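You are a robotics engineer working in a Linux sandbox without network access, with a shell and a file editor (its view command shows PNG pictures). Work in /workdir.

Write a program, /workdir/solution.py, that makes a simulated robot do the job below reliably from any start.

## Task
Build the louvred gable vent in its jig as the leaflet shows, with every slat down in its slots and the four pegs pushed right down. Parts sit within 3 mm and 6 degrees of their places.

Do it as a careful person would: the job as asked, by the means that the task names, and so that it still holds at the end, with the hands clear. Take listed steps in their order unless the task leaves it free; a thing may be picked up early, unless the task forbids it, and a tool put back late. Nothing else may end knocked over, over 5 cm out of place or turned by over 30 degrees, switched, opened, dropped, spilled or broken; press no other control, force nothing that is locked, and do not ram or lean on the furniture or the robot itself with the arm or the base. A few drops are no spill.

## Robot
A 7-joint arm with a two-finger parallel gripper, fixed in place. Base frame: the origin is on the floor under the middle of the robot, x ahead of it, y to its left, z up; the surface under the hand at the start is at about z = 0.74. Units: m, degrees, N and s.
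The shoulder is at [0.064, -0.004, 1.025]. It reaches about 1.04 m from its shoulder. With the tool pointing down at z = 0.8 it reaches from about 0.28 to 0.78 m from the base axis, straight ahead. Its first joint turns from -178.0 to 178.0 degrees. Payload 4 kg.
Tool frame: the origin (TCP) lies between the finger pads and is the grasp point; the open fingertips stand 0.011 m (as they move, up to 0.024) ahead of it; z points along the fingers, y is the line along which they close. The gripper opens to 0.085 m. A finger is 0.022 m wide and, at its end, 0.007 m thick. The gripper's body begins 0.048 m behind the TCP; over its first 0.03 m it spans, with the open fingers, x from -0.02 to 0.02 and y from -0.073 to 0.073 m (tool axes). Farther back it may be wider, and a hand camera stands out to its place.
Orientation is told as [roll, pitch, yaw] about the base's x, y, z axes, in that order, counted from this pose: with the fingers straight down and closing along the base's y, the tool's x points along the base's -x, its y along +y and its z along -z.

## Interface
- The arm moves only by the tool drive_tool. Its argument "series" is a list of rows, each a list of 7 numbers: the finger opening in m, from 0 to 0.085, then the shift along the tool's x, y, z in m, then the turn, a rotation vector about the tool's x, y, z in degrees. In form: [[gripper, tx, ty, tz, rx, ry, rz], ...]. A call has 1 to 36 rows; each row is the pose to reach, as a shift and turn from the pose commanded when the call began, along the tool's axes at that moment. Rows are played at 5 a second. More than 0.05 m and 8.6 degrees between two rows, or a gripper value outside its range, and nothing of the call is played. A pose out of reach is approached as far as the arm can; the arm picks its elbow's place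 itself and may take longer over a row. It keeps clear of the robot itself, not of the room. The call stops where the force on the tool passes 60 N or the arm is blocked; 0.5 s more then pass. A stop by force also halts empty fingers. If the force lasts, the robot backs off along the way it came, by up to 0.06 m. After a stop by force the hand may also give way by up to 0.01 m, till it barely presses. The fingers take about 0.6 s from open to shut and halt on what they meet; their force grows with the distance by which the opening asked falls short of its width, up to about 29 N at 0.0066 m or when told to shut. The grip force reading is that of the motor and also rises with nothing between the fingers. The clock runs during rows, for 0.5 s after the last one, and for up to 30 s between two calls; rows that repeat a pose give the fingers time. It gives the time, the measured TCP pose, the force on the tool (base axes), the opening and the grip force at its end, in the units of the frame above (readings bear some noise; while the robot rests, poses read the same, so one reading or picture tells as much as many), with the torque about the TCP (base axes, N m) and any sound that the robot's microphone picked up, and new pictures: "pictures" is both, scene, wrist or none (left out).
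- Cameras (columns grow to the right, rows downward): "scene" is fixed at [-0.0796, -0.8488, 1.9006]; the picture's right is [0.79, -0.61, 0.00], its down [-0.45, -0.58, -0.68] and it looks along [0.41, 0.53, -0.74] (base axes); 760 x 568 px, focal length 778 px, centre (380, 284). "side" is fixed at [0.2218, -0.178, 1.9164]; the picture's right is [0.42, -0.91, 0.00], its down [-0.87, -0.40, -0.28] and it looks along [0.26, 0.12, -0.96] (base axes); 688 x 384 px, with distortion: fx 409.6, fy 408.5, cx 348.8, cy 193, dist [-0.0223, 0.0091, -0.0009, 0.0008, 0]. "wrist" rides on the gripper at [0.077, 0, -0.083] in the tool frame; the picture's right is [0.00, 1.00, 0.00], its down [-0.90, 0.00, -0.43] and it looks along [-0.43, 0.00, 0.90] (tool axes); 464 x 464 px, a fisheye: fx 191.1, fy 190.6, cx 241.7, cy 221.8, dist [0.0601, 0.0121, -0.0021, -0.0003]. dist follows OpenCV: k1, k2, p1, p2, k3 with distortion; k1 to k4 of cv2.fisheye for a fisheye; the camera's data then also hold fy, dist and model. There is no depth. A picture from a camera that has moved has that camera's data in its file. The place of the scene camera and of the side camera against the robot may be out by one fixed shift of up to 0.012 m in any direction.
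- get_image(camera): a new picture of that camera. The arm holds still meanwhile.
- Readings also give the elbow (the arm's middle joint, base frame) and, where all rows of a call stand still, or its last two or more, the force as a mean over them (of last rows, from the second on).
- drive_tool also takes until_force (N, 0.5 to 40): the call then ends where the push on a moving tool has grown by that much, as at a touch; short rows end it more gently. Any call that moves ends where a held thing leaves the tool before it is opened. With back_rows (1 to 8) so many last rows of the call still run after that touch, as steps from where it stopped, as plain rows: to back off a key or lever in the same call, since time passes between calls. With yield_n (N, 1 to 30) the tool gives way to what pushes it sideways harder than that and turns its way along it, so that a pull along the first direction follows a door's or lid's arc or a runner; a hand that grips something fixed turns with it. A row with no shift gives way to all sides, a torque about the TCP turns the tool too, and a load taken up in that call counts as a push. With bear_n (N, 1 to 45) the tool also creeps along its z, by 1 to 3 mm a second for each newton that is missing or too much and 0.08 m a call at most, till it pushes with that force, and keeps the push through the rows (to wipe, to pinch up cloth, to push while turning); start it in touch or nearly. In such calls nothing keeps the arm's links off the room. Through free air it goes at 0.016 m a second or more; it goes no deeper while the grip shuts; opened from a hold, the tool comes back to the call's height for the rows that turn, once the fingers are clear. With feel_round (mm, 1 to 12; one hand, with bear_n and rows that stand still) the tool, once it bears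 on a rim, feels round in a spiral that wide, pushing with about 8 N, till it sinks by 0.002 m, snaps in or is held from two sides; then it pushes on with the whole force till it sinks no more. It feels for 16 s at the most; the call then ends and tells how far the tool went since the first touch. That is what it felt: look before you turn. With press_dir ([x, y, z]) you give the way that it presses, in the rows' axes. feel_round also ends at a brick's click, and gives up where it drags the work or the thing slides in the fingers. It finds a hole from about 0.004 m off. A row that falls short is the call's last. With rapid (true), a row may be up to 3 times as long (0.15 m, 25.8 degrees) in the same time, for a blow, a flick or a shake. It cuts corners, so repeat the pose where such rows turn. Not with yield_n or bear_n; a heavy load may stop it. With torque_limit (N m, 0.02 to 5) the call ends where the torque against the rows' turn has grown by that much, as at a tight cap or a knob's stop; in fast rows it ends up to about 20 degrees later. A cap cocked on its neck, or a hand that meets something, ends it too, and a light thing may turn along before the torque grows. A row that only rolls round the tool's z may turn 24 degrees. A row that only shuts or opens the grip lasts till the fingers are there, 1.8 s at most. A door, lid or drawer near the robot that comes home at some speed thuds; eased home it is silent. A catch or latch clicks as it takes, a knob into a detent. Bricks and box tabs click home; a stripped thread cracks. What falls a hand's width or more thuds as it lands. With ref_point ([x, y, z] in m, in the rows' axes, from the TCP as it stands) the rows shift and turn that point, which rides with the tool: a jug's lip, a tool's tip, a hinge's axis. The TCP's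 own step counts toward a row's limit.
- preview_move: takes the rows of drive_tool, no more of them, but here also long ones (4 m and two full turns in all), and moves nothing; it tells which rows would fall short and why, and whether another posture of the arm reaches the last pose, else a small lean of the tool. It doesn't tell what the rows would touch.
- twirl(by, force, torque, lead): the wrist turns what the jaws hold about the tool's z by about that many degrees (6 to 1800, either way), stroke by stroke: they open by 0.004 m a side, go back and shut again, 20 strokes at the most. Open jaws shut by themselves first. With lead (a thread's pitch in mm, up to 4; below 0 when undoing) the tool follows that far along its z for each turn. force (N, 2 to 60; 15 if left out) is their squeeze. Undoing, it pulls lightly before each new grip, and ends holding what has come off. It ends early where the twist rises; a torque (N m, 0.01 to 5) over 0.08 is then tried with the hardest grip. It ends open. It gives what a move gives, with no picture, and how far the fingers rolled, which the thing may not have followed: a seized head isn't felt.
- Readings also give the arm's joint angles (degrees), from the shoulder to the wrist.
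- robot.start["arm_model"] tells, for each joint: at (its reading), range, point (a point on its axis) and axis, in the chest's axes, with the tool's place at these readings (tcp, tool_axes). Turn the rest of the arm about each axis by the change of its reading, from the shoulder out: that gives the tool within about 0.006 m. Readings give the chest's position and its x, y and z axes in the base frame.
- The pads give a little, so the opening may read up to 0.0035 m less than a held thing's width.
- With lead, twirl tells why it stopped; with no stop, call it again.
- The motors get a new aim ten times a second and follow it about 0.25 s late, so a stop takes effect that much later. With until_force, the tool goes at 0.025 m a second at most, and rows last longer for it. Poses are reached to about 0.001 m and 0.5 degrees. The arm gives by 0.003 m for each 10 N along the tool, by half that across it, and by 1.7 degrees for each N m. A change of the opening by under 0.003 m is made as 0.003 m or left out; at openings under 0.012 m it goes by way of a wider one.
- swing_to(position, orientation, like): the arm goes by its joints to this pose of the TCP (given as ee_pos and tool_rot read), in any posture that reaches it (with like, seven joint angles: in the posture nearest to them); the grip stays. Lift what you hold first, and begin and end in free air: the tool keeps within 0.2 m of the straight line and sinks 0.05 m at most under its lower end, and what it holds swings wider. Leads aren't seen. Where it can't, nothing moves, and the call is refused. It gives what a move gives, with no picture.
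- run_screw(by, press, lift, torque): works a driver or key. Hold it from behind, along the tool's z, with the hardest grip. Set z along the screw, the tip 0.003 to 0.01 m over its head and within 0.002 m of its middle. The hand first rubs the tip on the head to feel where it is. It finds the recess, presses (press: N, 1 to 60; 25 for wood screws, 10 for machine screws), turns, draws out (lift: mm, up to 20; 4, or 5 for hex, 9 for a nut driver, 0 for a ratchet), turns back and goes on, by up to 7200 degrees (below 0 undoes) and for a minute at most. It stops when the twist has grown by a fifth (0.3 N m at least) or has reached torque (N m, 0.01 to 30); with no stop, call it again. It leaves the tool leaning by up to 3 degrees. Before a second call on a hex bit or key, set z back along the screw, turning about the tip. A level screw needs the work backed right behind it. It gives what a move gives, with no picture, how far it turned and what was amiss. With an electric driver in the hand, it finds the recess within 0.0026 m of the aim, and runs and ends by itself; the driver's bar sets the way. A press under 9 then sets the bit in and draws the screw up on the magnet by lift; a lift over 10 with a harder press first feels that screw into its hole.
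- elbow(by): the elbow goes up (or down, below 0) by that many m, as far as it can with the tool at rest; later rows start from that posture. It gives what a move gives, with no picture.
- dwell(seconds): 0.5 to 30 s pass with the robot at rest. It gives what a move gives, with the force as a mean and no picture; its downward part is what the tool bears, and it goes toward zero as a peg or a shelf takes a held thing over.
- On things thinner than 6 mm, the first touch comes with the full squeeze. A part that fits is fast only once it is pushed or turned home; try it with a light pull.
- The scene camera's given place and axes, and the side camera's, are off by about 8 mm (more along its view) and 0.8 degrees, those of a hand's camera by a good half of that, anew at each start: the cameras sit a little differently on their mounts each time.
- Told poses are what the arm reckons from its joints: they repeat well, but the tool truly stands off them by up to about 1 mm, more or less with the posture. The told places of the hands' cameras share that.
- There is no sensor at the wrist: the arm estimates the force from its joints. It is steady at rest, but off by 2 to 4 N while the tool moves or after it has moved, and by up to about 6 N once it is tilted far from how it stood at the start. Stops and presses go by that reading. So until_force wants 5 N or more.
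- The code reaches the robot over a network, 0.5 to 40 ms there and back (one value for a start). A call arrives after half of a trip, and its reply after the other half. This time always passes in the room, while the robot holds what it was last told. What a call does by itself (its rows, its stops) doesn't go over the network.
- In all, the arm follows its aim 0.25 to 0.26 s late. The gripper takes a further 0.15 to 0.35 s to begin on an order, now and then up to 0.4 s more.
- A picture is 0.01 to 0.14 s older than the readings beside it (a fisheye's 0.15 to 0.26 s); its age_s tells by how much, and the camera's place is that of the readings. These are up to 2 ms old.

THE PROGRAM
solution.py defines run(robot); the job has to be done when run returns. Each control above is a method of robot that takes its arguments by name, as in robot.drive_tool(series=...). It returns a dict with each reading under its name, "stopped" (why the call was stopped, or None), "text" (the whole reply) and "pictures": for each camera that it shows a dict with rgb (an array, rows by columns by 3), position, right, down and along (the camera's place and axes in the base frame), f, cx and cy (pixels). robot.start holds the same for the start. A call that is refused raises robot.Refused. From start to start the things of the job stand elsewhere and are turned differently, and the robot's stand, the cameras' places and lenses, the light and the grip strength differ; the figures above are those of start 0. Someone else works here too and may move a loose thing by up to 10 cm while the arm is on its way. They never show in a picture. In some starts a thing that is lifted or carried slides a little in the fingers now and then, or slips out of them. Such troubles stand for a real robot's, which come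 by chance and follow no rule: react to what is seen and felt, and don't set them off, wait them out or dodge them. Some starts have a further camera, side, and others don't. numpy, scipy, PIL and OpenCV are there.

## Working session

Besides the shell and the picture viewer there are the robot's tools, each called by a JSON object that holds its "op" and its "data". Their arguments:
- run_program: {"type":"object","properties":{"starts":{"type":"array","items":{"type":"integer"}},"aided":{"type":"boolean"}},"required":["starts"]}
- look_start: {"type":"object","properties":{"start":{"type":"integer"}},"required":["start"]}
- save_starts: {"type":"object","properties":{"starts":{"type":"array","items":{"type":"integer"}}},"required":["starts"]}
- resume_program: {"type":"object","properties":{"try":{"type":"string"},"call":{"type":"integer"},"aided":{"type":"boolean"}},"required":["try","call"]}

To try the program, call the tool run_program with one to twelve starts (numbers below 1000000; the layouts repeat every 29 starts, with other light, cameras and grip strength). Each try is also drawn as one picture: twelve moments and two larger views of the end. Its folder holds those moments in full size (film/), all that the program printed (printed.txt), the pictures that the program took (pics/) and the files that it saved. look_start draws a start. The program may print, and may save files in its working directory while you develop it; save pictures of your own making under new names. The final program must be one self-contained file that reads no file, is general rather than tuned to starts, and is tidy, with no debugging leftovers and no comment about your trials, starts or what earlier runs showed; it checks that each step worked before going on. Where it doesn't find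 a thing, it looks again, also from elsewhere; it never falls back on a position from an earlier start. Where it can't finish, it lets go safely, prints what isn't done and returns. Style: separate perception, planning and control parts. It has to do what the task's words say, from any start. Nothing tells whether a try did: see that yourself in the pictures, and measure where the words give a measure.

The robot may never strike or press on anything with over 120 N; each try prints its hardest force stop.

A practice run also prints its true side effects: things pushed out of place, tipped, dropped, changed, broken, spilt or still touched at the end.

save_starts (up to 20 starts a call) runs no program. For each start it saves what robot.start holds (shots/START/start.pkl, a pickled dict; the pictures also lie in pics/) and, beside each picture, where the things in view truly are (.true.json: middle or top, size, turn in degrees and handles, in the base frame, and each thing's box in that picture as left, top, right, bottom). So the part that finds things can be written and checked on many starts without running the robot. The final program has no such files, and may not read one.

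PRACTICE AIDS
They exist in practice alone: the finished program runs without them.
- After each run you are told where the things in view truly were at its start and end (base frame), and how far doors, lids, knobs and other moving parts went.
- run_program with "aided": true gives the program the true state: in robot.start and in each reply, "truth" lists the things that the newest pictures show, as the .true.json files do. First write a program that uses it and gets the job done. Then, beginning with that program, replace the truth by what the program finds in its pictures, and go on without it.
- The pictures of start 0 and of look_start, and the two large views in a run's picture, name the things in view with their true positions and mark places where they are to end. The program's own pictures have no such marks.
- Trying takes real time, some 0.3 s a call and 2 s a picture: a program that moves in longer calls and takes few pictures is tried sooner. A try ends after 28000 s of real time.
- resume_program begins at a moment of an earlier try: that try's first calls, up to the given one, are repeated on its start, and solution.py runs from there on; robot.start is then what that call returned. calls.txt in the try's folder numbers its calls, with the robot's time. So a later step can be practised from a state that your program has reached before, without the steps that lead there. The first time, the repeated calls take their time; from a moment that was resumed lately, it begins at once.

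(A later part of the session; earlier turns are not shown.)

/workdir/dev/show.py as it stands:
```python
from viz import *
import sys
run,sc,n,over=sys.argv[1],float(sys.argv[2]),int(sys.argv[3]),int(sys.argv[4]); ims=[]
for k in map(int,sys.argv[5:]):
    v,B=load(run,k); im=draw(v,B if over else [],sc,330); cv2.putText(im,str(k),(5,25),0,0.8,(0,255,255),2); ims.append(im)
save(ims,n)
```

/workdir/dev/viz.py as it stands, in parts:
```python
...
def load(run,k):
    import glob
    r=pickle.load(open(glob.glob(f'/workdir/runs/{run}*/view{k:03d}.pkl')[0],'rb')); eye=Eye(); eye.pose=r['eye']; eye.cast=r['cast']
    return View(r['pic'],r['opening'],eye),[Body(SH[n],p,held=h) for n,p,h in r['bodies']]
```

{"op": "run_program", "data": {"starts": [124,122,135,142,146,129,123,130,121,125,120,126], "aided": true}}

```text
start 124: the program ran to its end; ended at 923 s after 410 calls; force stops 0; side effects: none; picture: runs/013_start124/film.png
truly, at the start (base frame, m): front jamb middle [0.319, -0.043, 0.765], turned -88.0 degrees; louvre slat middle [0.582, 0.345, 0.776], turned -84.0 degrees; louvre slat middle [0.586, 0.309, 0.776], turned -84.0 degrees; louvre slat middle [0.589, 0.273, 0.776], turned -84.0 degrees; louvre slat middle [0.593, 0.237, 0.776], turned -84.0 degrees; louvre slat middle [0.596, 0.201, 0.776], turned -84.0 degrees; louvre slat middle [0.6, 0.165, 0.776], turned -84.0 degrees; notched rail middle [0.515, -0.342, 0.765], turned -9.0 degrees; notched rail middle [0.731, -0.404, 0.765], turned -149.0 degrees; cover strip middle [0.467, -0.67, 0.747], turned 178.0 degrees; cover strip middle [0.484, -0.527, 0.747], turned 177.0 degrees; tall peg middle [0.416, 0.278, 0.79], turned -106.0 degrees; tall peg middle [0.406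, 0.243, 0.79], turned -106.0 degrees; tall peg middle [0.397, 0.209, 0.79], turned -106.0 degrees; tall peg middle [0.387, 0.174, 0.79], turned -106.0 degrees; back jamb middle [0.612, -0.13, 0.777], turned -90.0 degrees
truly, at the end (base frame, m): front jamb middle [0.458, -0.131, 0.777], turned -90.0 degrees; louvre slat middle [0.536, -0.031, 0.777], turned -90.0 degrees; louvre slat middle [0.536, -0.069, 0.777], turned -90.0 degrees; louvre slat middle [0.536, -0.107, 0.777], turned -90.0 degrees; louvre slat middle [0.537, -0.145, 0.777], turned -90.0 degrees; louvre slat middle [0.536, -0.183, 0.777], turned -90.0 degrees; louvre slat middle [0.535, -0.221, 0.777], turned -90.0 degrees; notched rail middle [0.536, -0.271, 0.777], turned 0.0 degrees; notched rail middle [0.536, 0.01, 0.777], turned -180.0 degrees; cover strip middle [0.459, -0.13, 0.81], turned -90.0 degrees; cover strip middle [0.613, -0.13, 0.81], turned -90.0 degrees; tall peg middle [0.613, -0.27, 0.794], turned -104.0 degrees; tall peg middle [0.613, 0.01, 0.795], turned -90.0 degrees; tall peg middle [0.458, -0.271, 0.795], turned -108.0 degrees; tall peg middle [0.459, 0.009, 0.795], turned -91.0 degrees; back jamb middle [0.612, -0.13, 0.777], turned -90.0 degrees

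start 122: the program ran to its end; ended at 942 s after 416 calls; force stops 0; side effects: none; picture: runs/013_start122/film.png
truly, at the start (base frame, m): front jamb middle [0.349, -0.077, 0.765], turned 103.0 degrees; louvre slat middle [0.593, 0.314, 0.776], turned -61.0 degrees; louvre slat middle [0.611, 0.282, 0.776], turned -61.0 degrees; louvre slat middle [0.628, 0.251, 0.776], turned -61.0 degrees; louvre slat middle [0.646, 0.219, 0.776], turned -61.0 degrees; louvre slat middle [0.664, 0.188, 0.776], turned -61.0 degrees; louvre slat middle [0.681, 0.157, 0.776], turned -61.0 degrees; notched rail middle [0.523, -0.352, 0.765], turned -16.0 degrees; notched rail middle [0.485, -0.435, 0.765], turned -4.0 degrees; cover strip middle [0.501, -0.503, 0.747], turned 3.0 degrees; cover strip middle [0.491, -0.634, 0.747], turned 19.0 degrees; tall peg middle [0.462, 0.268, 0.79], turned -76.0 degrees; tall peg middle [0.471, 0.233, 0.79], turned -76.0 degrees; tall peg middle [0.479, 0.198, 0.79], turned -76.0 degrees; tall peg middle [0.488, 0.163, 0.79], turned -76.0 degrees; narrow peg block middle [0.475, 0.216, 0.756], turned -76.0 degrees
truly, at the end (base frame, m): front jamb middle [0.458, -0.13, 0.777], turned -90.0 degrees; louvre slat middle [0.536, -0.221, 0.777], turned -90.0 degrees; louvre slat middle [0.536, -0.183, 0.777], turned -90.0 degrees; louvre slat middle [0.536, -0.145, 0.777], turned -90.0 degrees; louvre slat middle [0.536, -0.107, 0.777], turned -90.0 degrees; louvre slat middle [0.536, -0.069, 0.777], turned -90.0 degrees; louvre slat middle [0.536, -0.031, 0.777], turned -90.0 degrees; notched rail middle [0.536, 0.01, 0.777], turned 0.0 degrees; notched rail middle [0.536, -0.27, 0.777], turned 0.0 degrees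; cover strip middle [0.613, -0.131, 0.81], turned 90.0 degrees; cover strip middle [0.459, -0.131, 0.81], turned 90.0 degrees; tall peg middle [0.612, -0.27, 0.795], turned -87.0 degrees; tall peg middle [0.613, 0.01, 0.795], turned -88.0 degrees; tall peg middle [0.459, -0.27, 0.795], turned -91.0 degrees; tall peg middle [0.459, 0.01, 0.795], turned -86.0 degrees; back jamb middle [0.612, -0.13, 0.777], turned -90.0 degrees

start 135: the program ran to its end; ended at 624 s after 288 calls; force stops 0; side effects: none; picture: runs/013_start135/film.png
truly, at the start (base frame, m): front jamb middle [0.482, 0.201, 0.765], turned -50.0 degrees; louvre slat middle [0.248, 0.626, 0.776], turned -30.0 degrees; louvre slat middle [0.279, 0.608, 0.776], turned -30.0 degrees; louvre slat middle [0.31, 0.59, 0.776], turned -30.0 degrees; louvre slat middle [0.341, 0.572, 0.776], turned -30.0 degrees; louvre slat middle [0.373, 0.555, 0.776], turned -30.0 degrees; louvre slat middle [0.404, 0.537, 0.776], turned -30.0 degrees; notched rail middle [0.771, 0.199, 0.765], turned 62.0 degrees; notched rail middle [0.74, 0.05, 0.765], turned 46.0 degrees; cover strip middle [0.814, 0.041, 0.747], turned 43.0 degrees; cover strip middle [0.92, -0.038, 0.747], turned -113.0 degrees; tall peg middle [0.252, 0.465, 0.79], turned -43.0 degrees; tall peg middle [0.278, 0.44, 0.79], turned -43.0 degrees; tall peg middle [0.305, 0.416, 0.79], turned -43.0 degrees; tall peg middle [0.331, 0.391, 0.79], turned -43.0 degrees
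truly, at the end (base frame, m): front jamb middle [0.522, 0.268, 0.777], turned -45.0 degrees; louvre slat middle [0.641, 0.258, 0.777], turned -45.0 degrees; louvre slat middle [0.615, 0.285, 0.777], turned -45.0 degrees; louvre slat middle [0.587, 0.311, 0.777], turned -45.0 degrees; louvre slat middle [0.561, 0.338, 0.777], turned -45.0 degrees; louvre slat middle [0.534, 0.365, 0.777], turned -45.0 degrees; louvre slat middle [0.507, 0.393, 0.777], turned -45.0 degrees; notched rail middle [0.792, 0.186, 0.752], turned 72.0 degrees; notched rail middle [0.676, 0.223, 0.777], turned 45.0 degrees; cover strip middle [0.814, 0.041, 0.747], turned 43.0 degrees; cover strip middle [0.92, -0.038, 0.747], turned -113.0 degrees; tall peg middle [0.252, 0.465, 0.79], turned -43.0 degrees; tall peg middle [0.278, 0.44, 0.79], turned -43.0 degrees; tall peg middle [0.305, 0.416, 0.79], turned -43.0 degrees; tall peg middle [0.331, 0.391, 0.79], turned -43.0 degrees; back jamb middle [0.631, 0.377, 0.777], turned -45.0 degrees
Not done: rail 2 and all steps after it, because it slipped out of the fingers.

start 142: the program ran to its end; ended at 918 s after 414 calls; force stops 0; side effects: none; picture: runs/013_start142/film.png
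truly, at the start (base frame, m): front jamb middle [0.361, 0.258, 0.765], turned -44.0 degrees; louvre slat middle [0.26, 0.684, 0.776], turned -54.0 degrees; louvre slat middle [0.281, 0.655, 0.776], turned -54.0 degrees; louvre slat middle [0.303, 0.626, 0.776], turned -54.0 degrees; louvre slat middle [0.324, 0.596, 0.776], turned -54.0 degrees; louvre slat middle [0.345, 0.567, 0.776], turned -54.0 degrees; louvre slat middle [0.366, 0.538, 0.776], turned -54.0 degrees; notched rail middle [0.675, 0.166, 0.765], turned 38.0 degrees; notched rail middle [0.722, 0.127, 0.765], turned 45.0 degrees; cover strip middle [0.787, 0.094, 0.747], turned 45.0 degrees; cover strip middle [0.844, -0.021, 0.747], turned 71.0 degrees; tall peg middle [0.187, 0.537, 0.79], turned -55.0 degrees; tall peg middle [0.208, 0.507, 0.79], turned -55.0 degrees; tall peg middle [0.229, 0.478, 0.79], turned -55.0 degrees; tall peg middle [0.249, 0.448, 0.79], turned -55.0 degrees; back jamb middle [0.595, 0.412, 0.777], turned -45.0 degrees
truly, at the end (base frame, m): front jamb middle [0.486, 0.303, 0.777], turned -45.0 degrees; louvre slat middle [0.606, 0.294, 0.777], turned -45.0 degrees; louvre slat middle [0.578, 0.32, 0.777], turned -45.0 degrees; louvre slat middle [0.552, 0.347, 0.777], turned -45.0 degrees; louvre slat middle [0.525, 0.375, 0.777], turned -45.0 degrees; louvre slat middle [0.498, 0.401, 0.777], turned -45.0 degrees; louvre slat middle [0.471, 0.428, 0.777], turned -45.0 degrees; notched rail middle [0.64, 0.259, 0.777], turned 45.0 degrees; notched rail middle [0.442, 0.457, 0.777], turned 45.0 degrees; cover strip middle [0.595, 0.413, 0.81], turned 135.0 degrees; cover strip middle [0.487, 0.304, 0.81], turned 135.0 degrees; tall peg middle [0.387, 0.403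, 0.795], turned 136.0 degrees; tall peg middle [0.585, 0.205, 0.795], turned 135.0 degrees; tall peg middle [0.496, 0.512, 0.795], turned 136.0 degrees; tall peg middle [0.694, 0.314, 0.795], turned -177.0 degrees; back jamb middle [0.595, 0.412, 0.777], turned -45.0 degrees

start 146: the program ran to its end; ended at 938 s after 406 calls; force stops 0; side effects: none; picture: runs/013_start146/film.png
truly, at the start (base frame, m): front jamb middle [0.397, 0.283, 0.765], turned 148.0 degrees; louvre slat middle [0.245, 0.626, 0.776], turned -28.0 degrees; louvre slat middle [0.277, 0.609, 0.776], turned -28.0 degrees; louvre slat middle [0.309, 0.592, 0.776], turned -28.0 degrees; louvre slat middle [0.341, 0.575, 0.776], turned -28.0 degrees; louvre slat middle [0.372, 0.558, 0.776], turned -28.0 degrees; louvre slat middle [0.404, 0.541, 0.776], turned -28.0 degrees; notched rail middle [0.659, 0.194, 0.765], turned 45.0 degrees; notched rail middle [0.715, 0.168, 0.765], turned -133.0 degrees; cover strip middle [0.754, 0.088, 0.747], turned 52.0 degrees; cover strip middle [0.822, -0.015, 0.747], turned 35.0 degrees; tall peg middle [0.151, 0.517, 0.79], turned -54.0 degrees; tall peg middle [0.172, 0.488, 0.79], turned -54.0 degrees; tall peg middle [0.194, 0.459, 0.79], turned -54.0 degrees; tall peg middle [0.215, 0.43, 0.79], turned -54.0 degrees; back jamb middle [0.595, 0.412, 0.777], turned -45.0 degrees
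truly, at the end (base frame, m): front jamb middle [0.486, 0.303, 0.777], turned -45.0 degrees; louvre slat middle [0.606, 0.294, 0.777], turned -45.0 degrees; louvre slat middle [0.579, 0.321, 0.777], turned -45.0 degrees; louvre slat middle [0.552, 0.348, 0.777], turned -45.0 degrees; louvre slat middle [0.525, 0.375, 0.777], turned -45.0 degrees; louvre slat middle [0.499, 0.402, 0.777], turned -45.0 degrees; louvre slat middle [0.472, 0.429, 0.777], turned -45.0 degrees; notched rail middle [0.64, 0.259, 0.777], turned 45.0 degrees; notched rail middle [0.442, 0.457, 0.777], turned -135.0 degrees; cover strip middle [0.596, 0.413, 0.81], turned 135.0 degrees; cover strip middle [0.488, 0.304, 0.81], turned 135.0 degrees; tall peg middle [0.694, 0.314, 0.795], turned 27.0 degrees; tall peg middle [0.497, 0.511, 0.795], turned -46.0 degrees; tall peg middle [0.586, 0.205, 0.795], turned -45.0 degrees; tall peg middle [0.388, 0.403, 0.795], turned -49.0 degrees; back jamb middle [0.595, 0.412, 0.777], turned -45.0 degrees

start 129: the program ran to its end; ended at 909 s after 398 calls; force stops 0; side effects: none; picture: runs/013_start129/film.png
truly, at the start (base frame, m): front jamb middle [0.378, -0.052, 0.765], turned -99.0 degrees; louvre slat middle [0.677, 0.424, 0.776], turned -118.0 degrees; louvre slat middle [0.66, 0.392, 0.776], turned -118.0 degrees; louvre slat middle [0.644, 0.36, 0.776], turned -118.0 degrees; louvre slat middle [0.627, 0.328, 0.776], turned -118.0 degrees; louvre slat middle [0.61, 0.296, 0.776], turned -118.0 degrees; louvre slat middle [0.593, 0.265, 0.776], turned -118.0 degrees; notched rail middle [0.547, -0.25, 0.765], turned -15.0 degrees; notched rail middle [0.502, -0.327, 0.765], turned 6.0 degrees;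 cover strip middle [0.459, -0.398, 0.747], turned -1.0 degrees; cover strip middle [0.482, -0.501, 0.747], turned 1.0 degrees; tall peg middle [0.426, 0.319, 0.79], turned -116.0 degrees; tall peg middle [0.41, 0.287, 0.79], turned -116.0 degrees; tall peg middle [0.395, 0.254, 0.79], turned -116.0 degrees; tall peg middle [0.379, 0.222, 0.79], turned -116.0 degrees; narrow peg block middle [0.402, 0.27, 0.756], turned -116.0 degrees
truly, at the end (base frame, m): front jamb middle [0.458, -0.03, 0.777], turned -90.0 degrees; louvre slat middle [0.536, -0.121, 0.777], turned 90.0 degrees; louvre slat middle [0.535, -0.083, 0.777], turned -90.0 degrees; louvre slat middle [0.536, -0.045, 0.777], turned -90.0 degrees; louvre slat middle [0.536, -0.007, 0.777], turned -90.0 degrees; louvre slat middle [0.536, 0.031, 0.777], turned -90.0 degrees; louvre slat middle [0.536, 0.069, 0.777], turned -90.0 degrees; notched rail middle [0.535, 0.11, 0.777], turned 0.0 degrees; notched rail middle [0.536, -0.17, 0.777], turned 0.0 degrees; cover strip middle [0.612, -0.03, 0.81], turned 90.0 degrees; cover strip middle [0.458, -0.03, 0.81], turned 90.0 degrees; tall peg middle [0.612, -0.17, 0.795], turned -115.0 degrees; tall peg middle [0.612, 0.11, 0.794], turned -115.0 degrees; tall peg middle [0.458, -0.17, 0.795], turned -107.0 degrees; tall peg middle [0.458, 0.11, 0.795], turned -107.0 degrees; narrow peg block middle [0.403, 0.27, 0.756], turned -116.0 degrees

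start 123: the program ran to its end; ended at 916 s after 400 calls; force stops 0; side effects: none; picture: runs/013_start123/film.png
truly, at the start (base frame, m): front jamb middle [0.328, 0.329, 0.765], turned -61.0 degrees; louvre slat middle [0.17, 0.786, 0.776], turned -56.0 degrees; louvre slat middle [0.19, 0.757, 0.776], turned -56.0 degrees; louvre slat middle [0.21, 0.727, 0.776], turned -56.0 degrees; louvre slat middle [0.231, 0.697, 0.776], turned -56.0 degrees; louvre slat middle [0.251, 0.667, 0.776], turned -56.0 degrees; louvre slat middle [0.271, 0.638, 0.776], turned -56.0 degrees; notched rail middle [0.736, 0.022, 0.765], turned 48.0 degrees; notched rail middle [0.59, 0.213, 0.765], turned -119.0 degrees; cover strip middle [0.687, 0.161, 0.747], turned 37.0 degrees; cover strip middle [0.73, 0.097, 0.747], turned 46.0 degrees; tall peg middle [0.137, 0.595, 0.79], turned -43.0 degrees; tall peg middle [0.163, 0.57, 0.79], turned -43.0 degrees; tall peg middle [0.189, 0.545, 0.79], turned -43.0 degrees; tall peg middle [0.215, 0.521, 0.79], turned -43.0 degrees; back jamb middle [0.525, 0.482, 0.777], turned -45.0 degrees
truly, at the end (base frame, m): front jamb middle [0.416, 0.374, 0.777], turned -45.0 degrees; louvre slat middle [0.535, 0.364, 0.777], turned -45.0 degrees; louvre slat middle [0.508, 0.391, 0.777], turned -45.0 degrees; louvre slat middle [0.481, 0.418, 0.777], turned -45.0 degrees; louvre slat middle [0.455, 0.445, 0.777], turned -45.0 degrees; louvre slat middle [0.428, 0.472, 0.777], turned -45.0 degrees; louvre slat middle [0.401, 0.499, 0.777], turned -45.0 degrees; notched rail middle [0.57, 0.33, 0.777], turned 45.0 degrees; notched rail middle [0.371, 0.528, 0.777], turned -135.0 degrees; cover strip middle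 [0.525, 0.484, 0.81], turned 135.0 degrees; cover strip middle [0.417, 0.374, 0.81], turned 135.0 degrees; tall peg middle [0.317, 0.473, 0.795], turned 133.0 degrees; tall peg middle [0.515, 0.275, 0.795], turned 136.0 degrees; tall peg middle [0.426, 0.582, 0.795], turned -178.0 degrees; tall peg middle [0.624, 0.384, 0.795], turned 164.0 degrees; narrow peg block middle [0.176, 0.558, 0.756], turned -43.0 degrees

start 130: the program ran to its end; ended at 942 s after 438 calls; force stops 0; side effects: none; picture: runs/013_start130/film.png
truly, at the start (base frame, m): front jamb middle [0.448, 0.2, 0.765], turned -44.0 degrees; louvre slat middle [0.174, 0.764, 0.776], turned -66.0 degrees; louvre slat middle [0.189, 0.732, 0.776], turned -66.0 degrees; louvre slat middle [0.203, 0.699, 0.776], turned -66.0 degrees; louvre slat middle [0.218, 0.666, 0.776], turned -66.0 degrees; louvre slat middle [0.233, 0.633, 0.776], turned -66.0 degrees; louvre slat middle [0.248, 0.6, 0.776], turned -66.0 degrees; notched rail middle [0.557, 0.27, 0.765], turned 17.0 degrees; notched rail middle [0.685, 0.214, 0.765], turned 54.0 degrees; cover strip middle [0.847, 0.2, 0.747], turned -134.0 degrees; cover strip middle [0.695, 0.125, 0.747], turned 45.0 degrees; tall peg middle [0.122, 0.566, 0.79], turned -64.0 degrees; tall peg middle [0.137, 0.534, 0.79], turned -64.0 degrees; tall peg middle [0.153, 0.501, 0.79], turned -64.0 degrees; tall peg middle [0.169, 0.469, 0.79], turned -64.0 degrees
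truly, at the end (base frame, m): front jamb middle [0.38, 0.409, 0.777], turned -45.0 degrees; louvre slat middle [0.473, 0.427, 0.777], turned -45.0 degrees; louvre slat middle [0.446, 0.454, 0.777], turned -45.0 degrees; louvre slat middle [0.419, 0.48, 0.777], turned -45.0 degrees; louvre slat middle [0.218, 0.664, 0.776], turned -65.0 degrees; louvre slat middle [0.392, 0.508, 0.777], turned -45.0 degrees; louvre slat middle [0.365, 0.534, 0.777], turned -45.0 degrees; notched rail middle [0.557, 0.27, 0.765], turned 17.0 degrees; notched rail middle [0.685, 0.214, 0.765], turned 54.0 degrees; cover strip middle [0.847, 0.2, 0.747], turned -134.0 degrees; cover strip middle [0.695, 0.125, 0.747], turned 45.0 degrees; tall peg middle [0.122, 0.566, 0.79], turned -64.0 degrees; tall peg middle [0.137, 0.534, 0.79], turned -64.0 degrees; tall peg middle [0.153, 0.501, 0.79], turned -64.0 degrees; tall peg middle [0.169, 0.469, 0.79], turned -64.0 degrees
Not done: slat 6 and all steps after it, because no part can be taken for it.

start 121: the program ran to its end; ended at 909 s after 400 calls; force stops 0; side effects: none; picture: runs/013_start121/film.png
truly, at the start (base frame, m): front jamb middle [0.355, 0.232, 0.765], turned 133.0 degrees; louvre slat middle [0.176, 0.62, 0.776], turned -49.0 degrees; louvre slat middle [0.199, 0.593, 0.776], turned -49.0 degrees; louvre slat middle [0.223, 0.566, 0.776], turned -49.0 degrees; louvre slat middle [0.246, 0.539, 0.776], turned -49.0 degrees; louvre slat middle [0.27, 0.511, 0.776], turned -49.0 degrees; louvre slat middle [0.293, 0.484, 0.776], turned -49.0 degrees; notched rail middle [0.603, 0.118, 0.765], turned 56.0 degrees; notched rail middle [0.724, 0.142, 0.765], turned -130.0 degrees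; cover strip middle [0.75, 0.056, 0.747], turned 39.0 degrees; cover strip middle [0.859, 0.061, 0.747], turned -134.0 degrees; tall peg middle [0.104, 0.485, 0.79], turned -64.0 degrees; tall peg middle [0.12, 0.452, 0.79], turned -64.0 degrees; tall peg middle [0.136, 0.42, 0.79], turned -64.0 degrees; tall peg middle [0.152, 0.388, 0.79], turned -64.0 degrees; back jamb middle [0.56, 0.376, 0.777], turned -45.0 degrees
truly, at the end (base frame, m): front jamb middle [0.451, 0.268, 0.777], turned -45.0 degrees; louvre slat middle [0.436, 0.393, 0.777], turned -45.0 degrees; louvre slat middle [0.463, 0.366, 0.777], turned -45.0 degrees; louvre slat middle [0.49, 0.34, 0.777], turned -45.0 degrees; louvre slat middle [0.517, 0.313, 0.777], turned -45.0 degrees; louvre slat middle [0.543, 0.285, 0.777], turned -45.0 degrees; louvre slat middle [0.57, 0.259, 0.777], turned -45.0 degrees; notched rail middle [0.407, 0.422, 0.777], turned 45.0 degrees; notched rail middle [0.605, 0.224, 0.777], turned -135.0 degrees; cover strip middle [0.56, 0.378, 0.81], turned 135.0 degrees; cover strip middle [0.451, 0.269, 0.81], turned -45.0 degrees; tall peg middle [0.352, 0.367, 0.795], turned 133.0 degrees; tall peg middle [0.55, 0.17, 0.795], turned 132.0 degrees; tall peg middle [0.461, 0.476, 0.795], turned 132.0 degrees; tall peg middle [0.659, 0.278, 0.795], turned 131.0 degrees; back jamb middle [0.56, 0.377, 0.777], turned -45.0 degrees

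start 125: the program ran to its end; ended at 878 s after 394 calls; force stops 0; side effects: none; picture: runs/013_start125/film.png
truly, at the start (base frame, m): front jamb middle [0.328, 0.22, 0.765], turned -51.0 degrees; louvre slat middle [0.142, 0.662, 0.776], turned -10.0 degrees; louvre slat middle [0.177, 0.656, 0.776], turned -10.0 degrees; louvre slat middle [0.213, 0.65, 0.776], turned -10.0 degrees; louvre slat middle [0.248, 0.644, 0.776], turned -10.0 degrees; louvre slat middle [0.284, 0.638, 0.776], turned -10.0 degrees; louvre slat middle [0.319, 0.632, 0.776], turned -10.0 degrees; notched rail middle [0.558, 0.202, 0.765], turned 47.0 degrees; notched rail middle [0.599, 0.136, 0.765], turned -131.0 degrees; cover strip middle [0.785, 0.006, 0.747], turned -167.0 degrees; cover strip middle [0.656, 0.083, 0.747], turned 44.0 degrees; tall peg middle [0.161, 0.508, 0.79], turned -80.0 degrees; tall peg middle [0.167, 0.472, 0.79], turned -80.0 degrees; tall peg middle [0.173, 0.437, 0.79], turned -80.0 degrees; tall peg middle [0.18, 0.401, 0.79], turned -80.0 degrees; narrow peg block middle [0.17, 0.455, 0.756], turned -80.0 degrees
truly, at the end (base frame, m): front jamb middle [0.38, 0.339, 0.777], turned -45.0 degrees; louvre slat middle [0.365, 0.463, 0.777], turned -45.0 degrees; louvre slat middle [0.392, 0.436, 0.777], turned -45.0 degrees; louvre slat middle [0.419, 0.409, 0.777], turned -45.0 degrees; louvre slat middle [0.446, 0.383, 0.777], turned -45.0 degrees; louvre slat middle [0.473, 0.356, 0.777], turned -45.0 degrees; louvre slat middle [0.499, 0.329, 0.777], turned -45.0 degrees; notched rail middle [0.336, 0.493, 0.777], turned 45.0 degrees; notched rail middle [0.534, 0.294, 0.777], turned -135.0 degrees; cover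 strip middle [0.381, 0.339, 0.81], turned -45.0 degrees; cover strip middle [0.489, 0.448, 0.81], turned 135.0 degrees; tall peg middle [0.589, 0.348, 0.794], turned -75.0 degrees; tall peg middle [0.39, 0.547, 0.795], turned -75.0 degrees; tall peg middle [0.479, 0.24, 0.795], turned -74.0 degrees; tall peg middle [0.282, 0.438, 0.795], turned -60.0 degrees; narrow peg block middle [0.17, 0.454, 0.756], turned -80.0 degrees

start 120: the program ran to its end; ended at 895 s after 401 calls; force stops 0; side effects: none; picture: runs/013_start120/film.png
truly, at the start (base frame, m): front jamb middle [0.413, 0.183, 0.765], turned -45.0 degrees; louvre slat middle [0.168, 0.639, 0.776], turned -50.0 degrees; louvre slat middle [0.191, 0.611, 0.776], turned -50.0 degrees; louvre slat middle [0.214, 0.584, 0.776], turned -50.0 degrees; louvre slat middle [0.237, 0.556, 0.776], turned -50.0 degrees; louvre slat middle [0.26, 0.528, 0.776], turned -50.0 degrees; louvre slat middle [0.283, 0.501, 0.776], turned -50.0 degrees; notched rail middle [0.635, 0.151, 0.765], turned 43.0 degrees; notched rail middle [0.781, 0.199, 0.765], turned 47.0 degrees; cover strip middle [0.802, 0.106, 0.747], turned 49.0 degrees; cover strip middle [0.831, -0.028, 0.747], turned 42.0 degrees; tall peg middle [0.148, 0.454, 0.79], turned -74.0 degrees; tall peg middle [0.158, 0.419, 0.79], turned -74.0 degrees; tall peg middle [0.167, 0.385, 0.79], turned -74.0 degrees; tall peg middle [0.177, 0.35, 0.79], turned -74.0 degrees; narrow peg block middle [0.162, 0.402, 0.756], turned -74.0 degrees
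truly, at the end (base frame, m): front jamb middle [0.451, 0.268, 0.777], turned -45.0 degrees; louvre slat middle [0.436, 0.392, 0.777], turned 135.0 degrees; louvre slat middle [0.463, 0.366, 0.777], turned -45.0 degrees; louvre slat middle [0.489, 0.339, 0.777], turned -45.0 degrees; louvre slat middle [0.516, 0.312, 0.777], turned -45.0 degrees; louvre slat middle [0.543, 0.285, 0.777], turned -45.0 degrees; louvre slat middle [0.57, 0.257, 0.777], turned -45.0 degrees; notched rail middle [0.605, 0.224, 0.777], turned 45.0 degrees; notched rail middle [0.407, 0.422, 0.777], turned 45.0 degrees; cover strip middle [0.56, 0.378, 0.81], turned 135.0 degrees; cover strip middle [0.451, 0.269, 0.81], turned 135.0 degrees; tall peg middle [0.352, 0.367, 0.795], turned 138.0 degrees; tall peg middle [0.55, 0.169, 0.795], turned 133.0 degrees; tall peg middle [0.461, 0.476, 0.795], turned 136.0 degrees; tall peg middle [0.659, 0.278, 0.795], turned 137.0 degrees; back jamb middle [0.56, 0.377, 0.777], turned -45.0 degrees

start 126: the program ran to its end; ended at 913 s after 407 calls; force stops 0; side effects: none; picture: runs/013_start126/film.png
truly, at the start (base frame, m): front jamb middle [0.4, 0.294, 0.765], turned -38.0 degrees; louvre slat middle [0.24, 0.71, 0.776], turned -43.0 degrees; louvre slat middle [0.266, 0.685, 0.776], turned -43.0 degrees; louvre slat middle [0.292, 0.66, 0.776], turned -43.0 degrees; louvre slat middle [0.318, 0.636, 0.776], turned -43.0 degrees; louvre slat middle [0.345, 0.611, 0.776], turned -43.0 degrees; louvre slat middle [0.371, 0.586, 0.776], turned -43.0 degrees; notched rail middle [0.713, 0.249, 0.765], turned 43.0 degrees; notched rail middle [0.68, 0.127, 0.765], turned 44.0 degrees; cover strip middle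 [0.782, 0.127, 0.747], turned 49.0 degrees; cover strip middle [0.834, 0.012, 0.747], turned -142.0 degrees; tall peg middle [0.143, 0.478, 0.79], turned -24.0 degrees; tall peg middle [0.176, 0.463, 0.79], turned -24.0 degrees; tall peg middle [0.209, 0.448, 0.79], turned -24.0 degrees; tall peg middle [0.242, 0.434, 0.79], turned -24.0 degrees; narrow peg block middle [0.192, 0.456, 0.756], turned -24.0 degrees
truly, at the end (base frame, m): front jamb middle [0.452, 0.338, 0.777], turned -45.0 degrees; louvre slat middle [0.569, 0.328, 0.777], turned -45.0 degrees; louvre slat middle [0.543, 0.355, 0.777], turned -45.0 degrees; louvre slat middle [0.517, 0.382, 0.777], turned -45.0 degrees; louvre slat middle [0.49, 0.409, 0.777], turned -45.0 degrees; louvre slat middle [0.463, 0.436, 0.777], turned -45.0 degrees; louvre slat middle [0.436, 0.463, 0.777], turned -45.0 degrees; notched rail middle [0.605, 0.294, 0.777], turned 45.0 degrees; notched rail middle [0.407, 0.492, 0.777], turned 45.0 degrees; cover strip middle [0.559, 0.447, 0.81], turned 135.0 degrees; cover strip middle [0.452, 0.338, 0.81], turned -45.0 degrees; tall peg middle [0.659, 0.348, 0.795], turned -15.0 degrees; tall peg middle [0.461, 0.546, 0.794], turned -44.0 degrees; tall peg middle [0.551, 0.239, 0.795], turned -39.0 degrees; tall peg middle [0.353, 0.437, 0.795], turned -43.0 degrees; narrow peg block middle [0.192, 0.456, 0.756], turned -24.0 degrees
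```

```bash
cd /workdir; grep -n "" runs/013_start135/notes.txt | tail -32 | cut -c1-220; echo ======; grep -n "" runs/013_start130/notes.txt | sed -n '/slat 3/,$p' | cut -c1-200 | head -110
```

```text
72:c194 v57   aim 0.467 [0.0 -0.1 0.0 | 0.06 -0.00 -0.08]
73:c196 v58   aim 0.503 [0.0 -0.0 0.0 | 0.02 -0.00 -0.03]
74:c199 v58   down 5.82 [-0.7, -4.5, -3.2]
75:c205 v58   pressed 0.229
76:c205 v58 rail 1 rail [738.1 49.5 765.1 h-133.85 t0.00] cost 2.12 hold [-4.0 0.0 33.9 | 179.32 -0.00 15.69] 0.044 0
77:c208 v59   confirm rail 1 0.974 [-0.7 0.0 -0.1 | -0.00 -0.00 -0.15]
78:c211 v60   confirm rail 2 0.985 [0.2 -0.1 -0.1 | -0.00 0.00 0.04]
79:c215 v61   held 0.024 [-0.0 -0.1 0.6 | 0.03 -0.23 -0.12]
80:c217 v62   aim 0.949 [0.1 -0.1 -0.1 | 0.06 -0.07 0.02]
81:c219 v63   aim 0.948 [-0.0 0.0 0.2 | 0.00 0.10 -0.03]
82:c224 v63   down 0.16 [-1.1, -1.7, -1.7]
83:c227 v64   seated 0.962 [0.5 -1.1 -0.1 | 0.12 0.07 0.16]
84:c227 v64 rail 2 rail [768.9 197.7 764.9 h-118.35 t0.00] cost 0 hold [-4.0 0.0 29.9 | 179.32 -0.00 15.69] 0.044 0
85:c230 v65   confirm rail 1 0.974 [-0.5 0.5 -0.0 | -0.00 -0.00 -0.23]
86:c233 v66   confirm rail 2 0.985 [0.0 0.0 -0.1 | -0.00 -0.00 0.02]
87:c237 v67   held 0.024 [0.1 -0.1 0.6 | 0.05 0.09 -0.18]
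88:c238 v67 TROUBLE it slipped out of the fingers | stopped in row 5: the held thing left the tool; the commanded pose is now the measured one
89:c247 v71   find_group rail 1 0.332 [708.5 430.8 765.0 h126.55 t0.00]
90:c247 v71   find_group rail 1 0.94 [790.3 185.1 751.8 h71.43 t90.00]
91:c247 v71   find_part rail 0.94 [790.3 185.1 751.8 h71.43 t90.00] last [769.6 197.9 764.8 h61.43 t0.00]
92:c255 v75   confirm cover strip 4 0.974 [-0.2 -0.2 -0.1 | 0.00 0.00 0.04]
93:c255 v75   confirm rail 4 0.964 [0.0 -0.2 -0.0 | 0.00 -0.04 -0.00]
94:c263 v79   confirm cover strip 4 0.974 [-0.1 0.1 -0.1 | 0.00 -0.00 0.03]
95:c263 v79   confirm rail 4 0.966 [0.1 -0.1 -0.1 | 0.00 0.03 -0.00]
96:c271 v83   confirm cover strip 4 0.971 [0.0 -0.0 -0.2 | 0.00 -0.00 -0.04]
97:c271 v83   confirm rail 4 0.966 [-0.0 -0.1 -0.1 | 0.00 0.00 -0.00]
98:c279 v87   confirm cover strip 4 0.974 [0.1 -0.3 -0.1 | 0.00 0.00 0.01]
99:c279 v87   confirm rail 4 0.964 [0.1 -0.0 0.3 | 0.00 -0.01 -0.00]
100:c287 v91   confirm cover strip 4 0.975 [0.0 0.2 0.0 | 0.00 0.00 0.09]
101:c287 v91   confirm rail 4 0.947 [0.0 0.2 -0.3 | 0.00 0.01 -0.00]
102:c287 v91 TROUBLE it slipped out of the fingers | None
103:c288 v91 end 624 31 MB 231
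======
33:c96 v30 LOOK slat 3
34:c105 v34   confirm slat rack 4 0.842 [0.2 -0.3 -0.2 | 0.00 0.00 -0.09]
35:c105 v34   confirm slat 4 0.847 [0.2 0.1 -0.2 | 0.11 0.01 0.23]
36:c105 v34   confirm slat 4 0.751 [0.8 0.4 -0.3 | 0.04 -0.06 -0.32]
37:c105 v34   confirm slat 4 0.823 [0.4 0.1 -0.4 | 0.07 0.01 0.27]
38:c105 v34   confirm slat 4 0.873 [-0.3 0.1 -0.6 | -0.02 -0.01 -0.69]
39:c105 v34   confirm peg 4 0.671 [-0.3 -0.1 0.0 | 0.16 -0.10 -0.00]
40:c105 v34 slat 3 slat [217.3 665.4 775.4 h24.51 t0.12] cost 0.3 hold [0.0 0.0 31.7 | 180.00 0.00 0.00] 0.022 0
41:c107 v35   confirm slat rack 1 0.853 [0.0 -0.1 -0.1 | 0.00 -0.00 0.10]
42:c110 v36   confirm slat 2 0.844 [-0.2 -0.1 -0.1 | 0.00 0.02 -0.31]
43:c114 v37 TROUBLE it slipped out of the fingers | stopped in row 4: the held thing left the tool; the commanded pose is now the measured one
44:c123 v41   confirm slat rack 4 0.769 [0.0 0.1 -0.1 | 0.00 0.00 0.01]
45:c123 v41   confirm slat 4 0.73 [0.3 -0.0 0.1 | 0.03 -0.07 -0.10]
46:c123 v41   confirm slat 4 0.837 [0.2 0.0 0.1 | 0.06 0.03 -0.17]
47:c123 v41   confirm slat 4 0.88 [0.3 0.1 -0.1 | -0.04 -0.02 -0.09]
48:c123 v41   confirm peg 4 0.678 [0.1 -0.5 -0.0 | -0.33 0.08 -0.00]
49:c123 v41   find_group slat 1 0 []
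50:c123 v41   find_part slat 0 [216.4 664.5 775.5 h24.73 t0.24] last [217.2 665.2 775.3 h24.29 t0.13]
51:c137 v48   find_group slat 1 0.297 [534.7 1100.5 744.0 h31.78 t90.00]
52:c137 v48   find_part slat 0.297 [534.7 1100.5 744.0 h31.78 t90.00] last [217.2 665.2 775.3 h24.29 t0.13]
53:c151 v55   find_group slat 1 0.318 [1155.0 -189.3 744.0 h8.85 t90.00]
54:c151 v55   find_part slat 0.318 [1155.0 -189.3 744.0 h8.85 t90.00] last [217.2 665.2 775.3 h24.29 t0.13]
55:c151 v55 slat 3 slat [202.5 698.3 775.4 h24.43 t0.15] cost 0.5 hold [-2.1 0.0 32.6 | 179.83 -0.00 7.85] 0.022 0
56:c153 v56   confirm slat rack 1 0.847 [0.5 -0.2 -0.0 | 0.00 0.00 0.00]
57:c156 v57   confirm slat 2 0.755 [-0.5 -0.2 -0.1 | 0.00 0.02 -0.04]
58:c160 v58   held 0.0079 [0.5 0.0 2.6 | -0.00 -0.10 0.00]
59:c162 v59   aim 0.76 [-0.1 -0.0 -0.0 | 0.02 0.00 -0.02]
60:c164 v60   aim 0.775 [-0.0 -0.0 -0.0 | 0.01 0.01 -0.01]
61:c167 v60   down 4.41 [3.0, 0.6, 3.3]
62:c173 v60   pressed 0.388
63:c173 v60 slat 4 slat [188.1 731.1 775.2 h24.61 t0.15] cost 0.9 hold [-6.1 0.0 33.9 | 178.46 -0.00 23.49] 0.022 0
64:c176 v61   confirm slat rack 1 0.771 [0.0 -0.6 -0.0 | -0.00 -0.00 0.11]
65:c179 v62   confirm slat 2 0.679 [-0.9 -0.2 -0.1 | 0.00 0.01 -0.23]
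66:c183 v63   held 0.0079 [1.0 0.0 1.0 | 0.00 0.22 -0.00]
67:c185 v64   aim 0.697 [0.1 0.1 0.0 | -0.05 0.02 0.12]
68:c187 v65   aim 0.753 [0.1 0.1 0.0 | -0.02 0.02 0.07]
69:c190 v65   down -1.84 [3.5, -1.7, 2.1]
70:c196 v65   pressed 0.536
71:c196 v65 slat 5 slat [173.0 763.6 774.8 h24.61 t0.08] cost 1.45 hold [-8.1 0.0 34.2 | 177.27 -0.00 31.26] 0.028 0
72:c199 v66   confirm slat rack 1 0.801 [-0.0 -0.9 0.0 | -0.00 0.00 0.11]
73:c202 v67   confirm slat 2 0.773 [-1.1 -0.3 -0.1 | 0.00 0.02 -0.44]
74:c206 v68   held 0.0079 [0.4 0.0 2.0 | 0.00 0.25 -0.00]
75:c209 v69   aim 0.74 [-0.1 0.1 -0.1 | -0.07 0.01 0.15]
76:c211 v70   aim 0.775 [-0.1 0.0 -0.1 | -0.02 0.02 0.05]
77:c214 v70   down -2.1 [3.1, -1.5, 3.2]
78:c220 v70   pressed 0.515
79:c229 v74   find_group slat 1 0 []
80:c229 v74   find_part slat 0 [216.1 663.6 775.2 h24.90 t0.15] last [217.2 665.2 775.3 h24.29 t0.13]
81:c243 v81   find_group slat 1 0.409 [946.1 16.9 744.0 h46.34 t90.00]
82:c243 v81   find_part slat 0.409 [946.1 16.9 744.0 h46.34 t90.00] last [217.2 665.2 775.3 h24.29 t0.13]
83:c257 v88   find_group slat 1 0.296 [1194.3 265.8 744.0 h46.22 t90.00]
84:c257 v88   find_part slat 0.296 [1194.3 265.8 744.0 h46.22 t90.00] last [217.2 665.2 775.3 h24.29 t0.13]
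85:c265 v92   find_group slat 1 0 []
86:c265 v92   find_part slat 0 [214.7 664.7 775.3 h25.46 t0.11] last [217.2 665.2 775.3 h24.29 t0.13]
87:c279 v99   find_group slat 1 0.42 [946.4 17.2 744.0 h46.14 t90.00]
88:c279 v99   find_part slat 0.42 [946.4 17.2 744.0 h46.14 t90.00] last [217.2 665.2 775.3 h24.29 t0.13]
89:c293 v106   find_group slat 1 0.313 [1155.1 -189.8 744.0 h8.22 t90.00]
90:c293 v106   find_part slat 0.313 [1155.1 -189.8 744.0 h8.22 t90.00] last [217.2 665.2 775.3 h24.29 t0.13]
91:c301 v110   find_group slat 1 0 []
92:c301 v110   find_part slat 0 [215.2 664.1 775.3 h24.73 t0.15] last [217.2 665.2 775.3 h24.29 t0.13]
93:c315 v117   find_group slat 1 0.435 [945.9 17.0 744.0 h46.31 t90.00]
94:c315 v117   find_part slat 0.435 [945.9 17.0 744.0 h46.31 t90.00] last [217.2 665.2 775.3 h24.29 t0.13]
95:c329 v124   find_group slat 1 0.31 [1155.0 -189.6 744.0 h8.06 t90.00]
96:c329 v124   find_part slat 0.31 [1155.0 -189.6 744.0 h8.06 t90.00] last [217.2 665.2 775.3 h24.29 t0.13]
97:c337 v128   find_group slat 1 0 []
98:c337 v128   find_part slat 0 [215.6 663.8 775.3 h24.69 t0.15] last [217.2 665.2 775.3 h24.29 t0.13]
99:c351 v135   find_group slat 1 0.43 [945.3 16.3 744.0 h46.44 t90.00]
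100:c351 v135   find_part slat 0.43 [945.3 16.3 744.0 h46.44 t90.00] last [217.2 665.2 775.3 h24.29 t0.13]
101:c365 v142   find_group slat 1 0.335 [1155.0 -189.6 744.0 h8.22 t90.00]
102:c365 v142   find_part slat 0.335 [1155.0 -189.6 744.0 h8.22 t90.00] last [217.2 665.2 775.3 h24.29 t0.13]
103:c373 v146   find_group slat 1 0 []
104:c373 v146   find_part slat 0 [215.3 663.9 775.3 h24.63 t0.15] last [217.2 665.2 775.3 h24.29 t0.13]
105:c387 v153   find_group slat 1 0.432 [946.4 16.7 744.0 h45.81 t90.00]
106:c387 v153   find_part slat 0.432 [946.4 16.7 744.0 h45.81 t90.00] last [217.2 665.2 775.3 h24.29 t0.13]
107:c401 v160   find_group slat 1 0.321 [1155.8 -189.4 744.0 h8.29 t90.00]
108:c401 v160   find_part slat 0.321 [1155.8 -189.4 744.0 h8.29 t90.00] last [217.2 665.2 775.3 h24.29 t0.13]
109:c409 v164   find_group slat 1 0 []
110:c409 v164   find_part slat 0 [215.4 663.9 775.3 h24.66 t0.14] last [217.2 665.2 775.3 h24.29 t0.13]
111:c423 v171   find_group slat 1 0.427 [946.1 16.3 744.0 h46.48 t90.00]
112:c423 v171   find_part slat 0.427 [946.1 16.3 744.0 h46.48 t90.00] last [217.2 665.2 775.3 h24.29 t0.13]
113:c437 v178   find_group slat 1 0.342 [1154.9 -189.2 744.0 h8.50 t90.00]
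114:c437 v178   find_part slat 0.342 [1154.9 -189.2 744.0 h8.50 t90.00] last [217.2 665.2 775.3 h24.29 t0.13]
115:c437 v178 TROUBLE no part can be taken for it | None
116:c438 v178 end 942 69.8 MB 246
```

```bash
cd /workdir; for r in runs/013_*; do echo "== $r"; grep -E "TROUBLE|NO$|find_part|RAKE|parking|Traceback|end " $r/notes.txt | cut -c1-190 | head -14; done
```

```text
== runs/013_start120
c401 v110 end 895 34.9 MB 231
== runs/013_start121
c400 v110 end 909 34.6 MB 231
== runs/013_start122
c274 v77 RAKE [490.2 -635.3 747.3 h19.31 t0.00] [502.0 -669.2 756.6 h-70.69 t155.00] [486.2 -623.9 756.6 h-70.69 t155.00]
c290 v82   confirm cover strip 4 0.204 NO
c290 v82   find_part cover strip 0.896 [477.1 -597.0 747.5 h19.39 t0.00] last [489.8 -634.9 747.3 h19.33 t0.00]
c416 v116 end 942 37.6 MB 231
== runs/013_start123
c400 v110 end 916 40.2 MB 230
== runs/013_start124
c226 v64 parking place rail [730.4 -404.1 764.9 h-148.90 t0.00] cost 2.2 hold [-13.3 0.0 30.7 | 171.67 -0.00 54.13] 0.044 0
c410 v115 end 923 39.8 MB 230
== runs/013_start125
c394 v110 end 878 34 MB 231
== runs/013_start126
c254 v72   confirm cover strip 2 0.497 NO
c254 v72 TROUBLE it is not where it was | None
c263 v76   confirm cover strip 4 0.147 NO
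c263 v76   find_part cover strip 0.924 [746.9 54.7 747.3 h49.00 t0.00] last [782.6 125.6 747.5 h48.72 t0.00]
c407 v116 end 913 55.9 MB 231
== runs/013_start129
c398 v110 end 909 57.1 MB 228
== runs/013_start130
c114 v37 TROUBLE it slipped out of the fingers | stopped in row 4: the held thing left the tool; the commanded pose is now the measured one
c123 v41   find_part slat 0 [216.4 664.5 775.5 h24.73 t0.24] last [217.2 665.2 775.3 h24.29 t0.13]
c137 v48   find_part slat 0.297 [534.7 1100.5 744.0 h31.78 t90.00] last [217.2 665.2 775.3 h24.29 t0.13]
c151 v55   find_part slat 0.318 [1155.0 -189.3 744.0 h8.85 t90.00] last [217.2 665.2 775.3 h24.29 t0.13]
c229 v74   find_part slat 0 [216.1 663.6 775.2 h24.90 t0.15] last [217.2 665.2 775.3 h24.29 t0.13]
c243 v81   find_part slat 0.409 [946.1 16.9 744.0 h46.34 t90.00] last [217.2 665.2 775.3 h24.29 t0.13]
c257 v88   find_part slat 0.296 [1194.3 265.8 744.0 h46.22 t90.00] last [217.2 665.2 775.3 h24.29 t0.13]
c265 v92   find_part slat 0 [214.7 664.7 775.3 h25.46 t0.11] last [217.2 665.2 775.3 h24.29 t0.13]
c279 v99   find_part slat 0.42 [946.4 17.2 744.0 h46.14 t90.00] last [217.2 665.2 775.3 h24.29 t0.13]
c293 v106   find_part slat 0.313 [1155.1 -189.8 744.0 h8.22 t90.00] last [217.2 665.2 775.3 h24.29 t0.13]
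c301 v110   find_part slat 0 [215.2 664.1 775.3 h24.73 t0.15] last [217.2 665.2 775.3 h24.29 t0.13]
c315 v117   find_part slat 0.435 [945.9 17.0 744.0 h46.31 t90.00] last [217.2 665.2 775.3 h24.29 t0.13]
c329 v124   find_part slat 0.31 [1155.0 -189.6 744.0 h8.06 t90.00] last [217.2 665.2 775.3 h24.29 t0.13]
c337 v128   find_part slat 0 [215.6 663.8 775.3 h24.69 t0.15] last [217.2 665.2 775.3 h24.29 t0.13]
== runs/013_start135
c238 v67 TROUBLE it slipped out of the fingers | stopped in row 5: the held thing left the tool; the commanded pose is now the measured one
c247 v71   find_part rail 0.94 [790.3 185.1 751.8 h71.43 t90.00] last [769.6 197.9 764.8 h61.43 t0.00]
c287 v91 TROUBLE it slipped out of the fingers | None
c288 v91 end 624 31 MB 231
== runs/013_start142
c268 v76 RAKE [844.3 -20.2 747.3 h70.85 t0.00] [878.3 -31.9 756.6 h-19.15 t155.00] [832.9 -16.2 756.6 h-19.15 t155.00]
c284 v81   confirm cover strip 4 0.246 NO
c284 v81   find_part cover strip 0.929 [805.5 -9.1 747.4 h71.29 t0.00] last [844.2 -20.6 747.1 h70.85 t0.00]
c414 v115 end 918 40.5 MB 228
== runs/013_start146
c406 v112 end 938 45.2 MB 231
```

```bash
cd /workdir; sed -n '235,239p' runs/013_start135/trace.txt | sed 's/joint angles.*chest axes: \[\[[^;]*//' | cut -c1-420; echo; grep -B1 -h "left the tool" runs/01*/trace.txt | sed 's/tool_rot.*//' | cut -c1-200; python3 -c "
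import pickle;print(pickle.load(open('shots/0/start.pkl','rb'))['arm_model']['range'])"; cd dev; python3 show.py 013_start135 1.5 2 0 68 70
```

```text
235 drive_tool {'series': ([0.0, 0.0, 0.0, 0.0, 0.0, 0.0, 0.0], 3)} -> clock: 549.6; ee_pos: [0.7676, 0.1943, 0.7942]; tool_rot: [-0.1, 10.1, -118.4]; force: [0.3, -2.0, -1.5]; mean force: [0.23, -2.13, -1.51]; ft_torque: [0.21, 0.07, 0.14]; opening: 0.024; grip_force: 32.8; 
236 drive_tool {'series': ([0.0, 0.0, 0.0, 0.0, 0.0, 0.0, 0.0], 1), 'pictures': 'wrist'} -> clock: 550.3; ee_pos: [0.7676, 0.1943, 0.7942]; tool_rot: [-0.1, 10.1, -118.4]; force: [0.3, -1.9, -1.6]; mean force: [0.32, -1.96, -1.55]; ft_torque: [0.21, 0.07, 0.15]; opening: 0.024; grip_force: 32.7; 
237 drive_tool {'series': ([0.0, 0.0052, -0.0001, -0.0295, 0.0, 0.0, 0.0], 4), 'until_force': 20} -> clock: 552.1; ee_pos: [0.7674, 0.1938, 0.8247]; tool_rot: [-0.1, 10.0, -118.4]; force: [-0.6, -2.2, -3.2]; ft_torque: [0.53, -0.06, 0.19]; opening: 0.024; grip_force: 32.8; 
238 drive_tool {'series': ([0.0, 0.0656, -0.3657, -0.0456, -3.0503, 0.0933, 16.3699], 19)} -> clock: 553.6; ee_pos: [0.7559, 0.2173, 0.9114]; tool_rot: [-0.1, 9.8, -119.9]; force: [0.7, -1.9, -2.9]; ft_torque: [0.52, 0.13, 0.14]; opening: 0.0; grip_force: 26.6; ; stopped in row 5: the held thing left the tool; the commanded pose is now the measured one
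239 drive_tool {'series': ([0.0, -0.0047, 0.0274, 0.026, -7.7733, 0.2859, 43.7134], 8)} -> clock: 555.8; ee_pos: [0.7793, 0.2038, 0.8844]; tool_rot: [0.1, 10.1, -164.3]; force: [-0.4, -0.8, -2.3]; ft_torque: [0.18, -0.29, 0.11]; opening: 0.0; grip_force: 26.4; 

60 drive_tool {'series': ([0.0, 0.0, 0.0, 0.0, 0.0, 0.0, 0.0], 1), 'pictures': 'wrist'} -> clock: 137.4; ee_pos: [0.2367, 0.671, 0.8112]; 
61 drive_tool {'series': ([0.0, -0.0006, -0.0004, -0.03, 0.0, 0.0, 0.0], 4), 'until_force': 20} -> clock: 139.2; ee_pos: [0.2367, 0.6709, 0.842]; 
--
157 drive_tool {'series': ([0.0, 0.0033, -0.0002, -0.0298, 0.0, 0.0, 0.0], 4), 'until_force': 20} -> clock: 360.6; ee_pos: [0.5647, 0.1002, 0.8394]; 
158 drive_tool {'series': ([0.0, -0.2002, 0.3664, -0.0476, 41.5529, 8.5672, 27.5841], 28)} -> clock: 361.8; ee_pos: [0.5743, 0.0781, 0.8989]; 
--
156 drive_tool {'series': ([0.0, 0.0, 0.0, 0.0, 0.0, 0.0, 0.0], 1), 'pictures': 'wrist'} -> clock: 353.3; ee_pos: [0.3513, 0.5276, 0.8072]; 
157 drive_tool {'series': ([0.0, -0.0001, -0.0004, -0.03, 0.0, 0.0, 0.0], 4), 'until_force': 20} -> clock: 355.0; ee_pos: [0.3513, 0.5275, 0.8369]; 
--
132 drive_tool {'series': ([0.0, 0.0, 0.0, 0.0, 0.0, 0.0, 0.0], 1), 'pictures': 'wrist'} -> clock: 306.4; ee_pos: [0.2031, 0.6465, 0.809]; 
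133 drive_tool {'series': ([0.0, 0.0002, -0.0003, -0.03, 0.0, 0.0, 0.0], 4), 'until_force': 20} -> clock: 308.1; ee_pos: [0.2034, 0.647, 0.8379]; 
--
113 drive_tool {'series': ([0.0, 0.0, 0.0, 0.0, 0.0, 0.0, 0.0], 1), 'pictures': 'wrist'} -> clock: 276.8; ee_pos: [0.217, 0.6647, 0.8072]; 
114 drive_tool {'series': ([0.0, 0.0001, -0.0002, -0.03, 0.0, 0.0, 0.0], 4), 'until_force': 20} -> clock: 278.4; ee_pos: [0.2172, 0.6655, 0.837]; 
--
237 drive_tool {'series': ([0.0, 0.0052, -0.0001, -0.0295, 0.0, 0.0, 0.0], 4), 'until_force': 20} -> clock: 552.1; ee_pos: [0.7674, 0.1938, 0.8247]; 
238 drive_tool {'series': ([0.0, 0.0656, -0.3657, -0.0456, -3.0503, 0.0933, 16.3699], 19)} -> clock: 553.6; ee_pos: [0.7559, 0.2173, 0.9114]; 
[[-175.0, 175.0], [-126.0, 126.0], [-175.0, 175.0], [2.0, 145.0], [-175.0, 175.0], [-117.0, 117.0], [-175.0, 175.0]]
```

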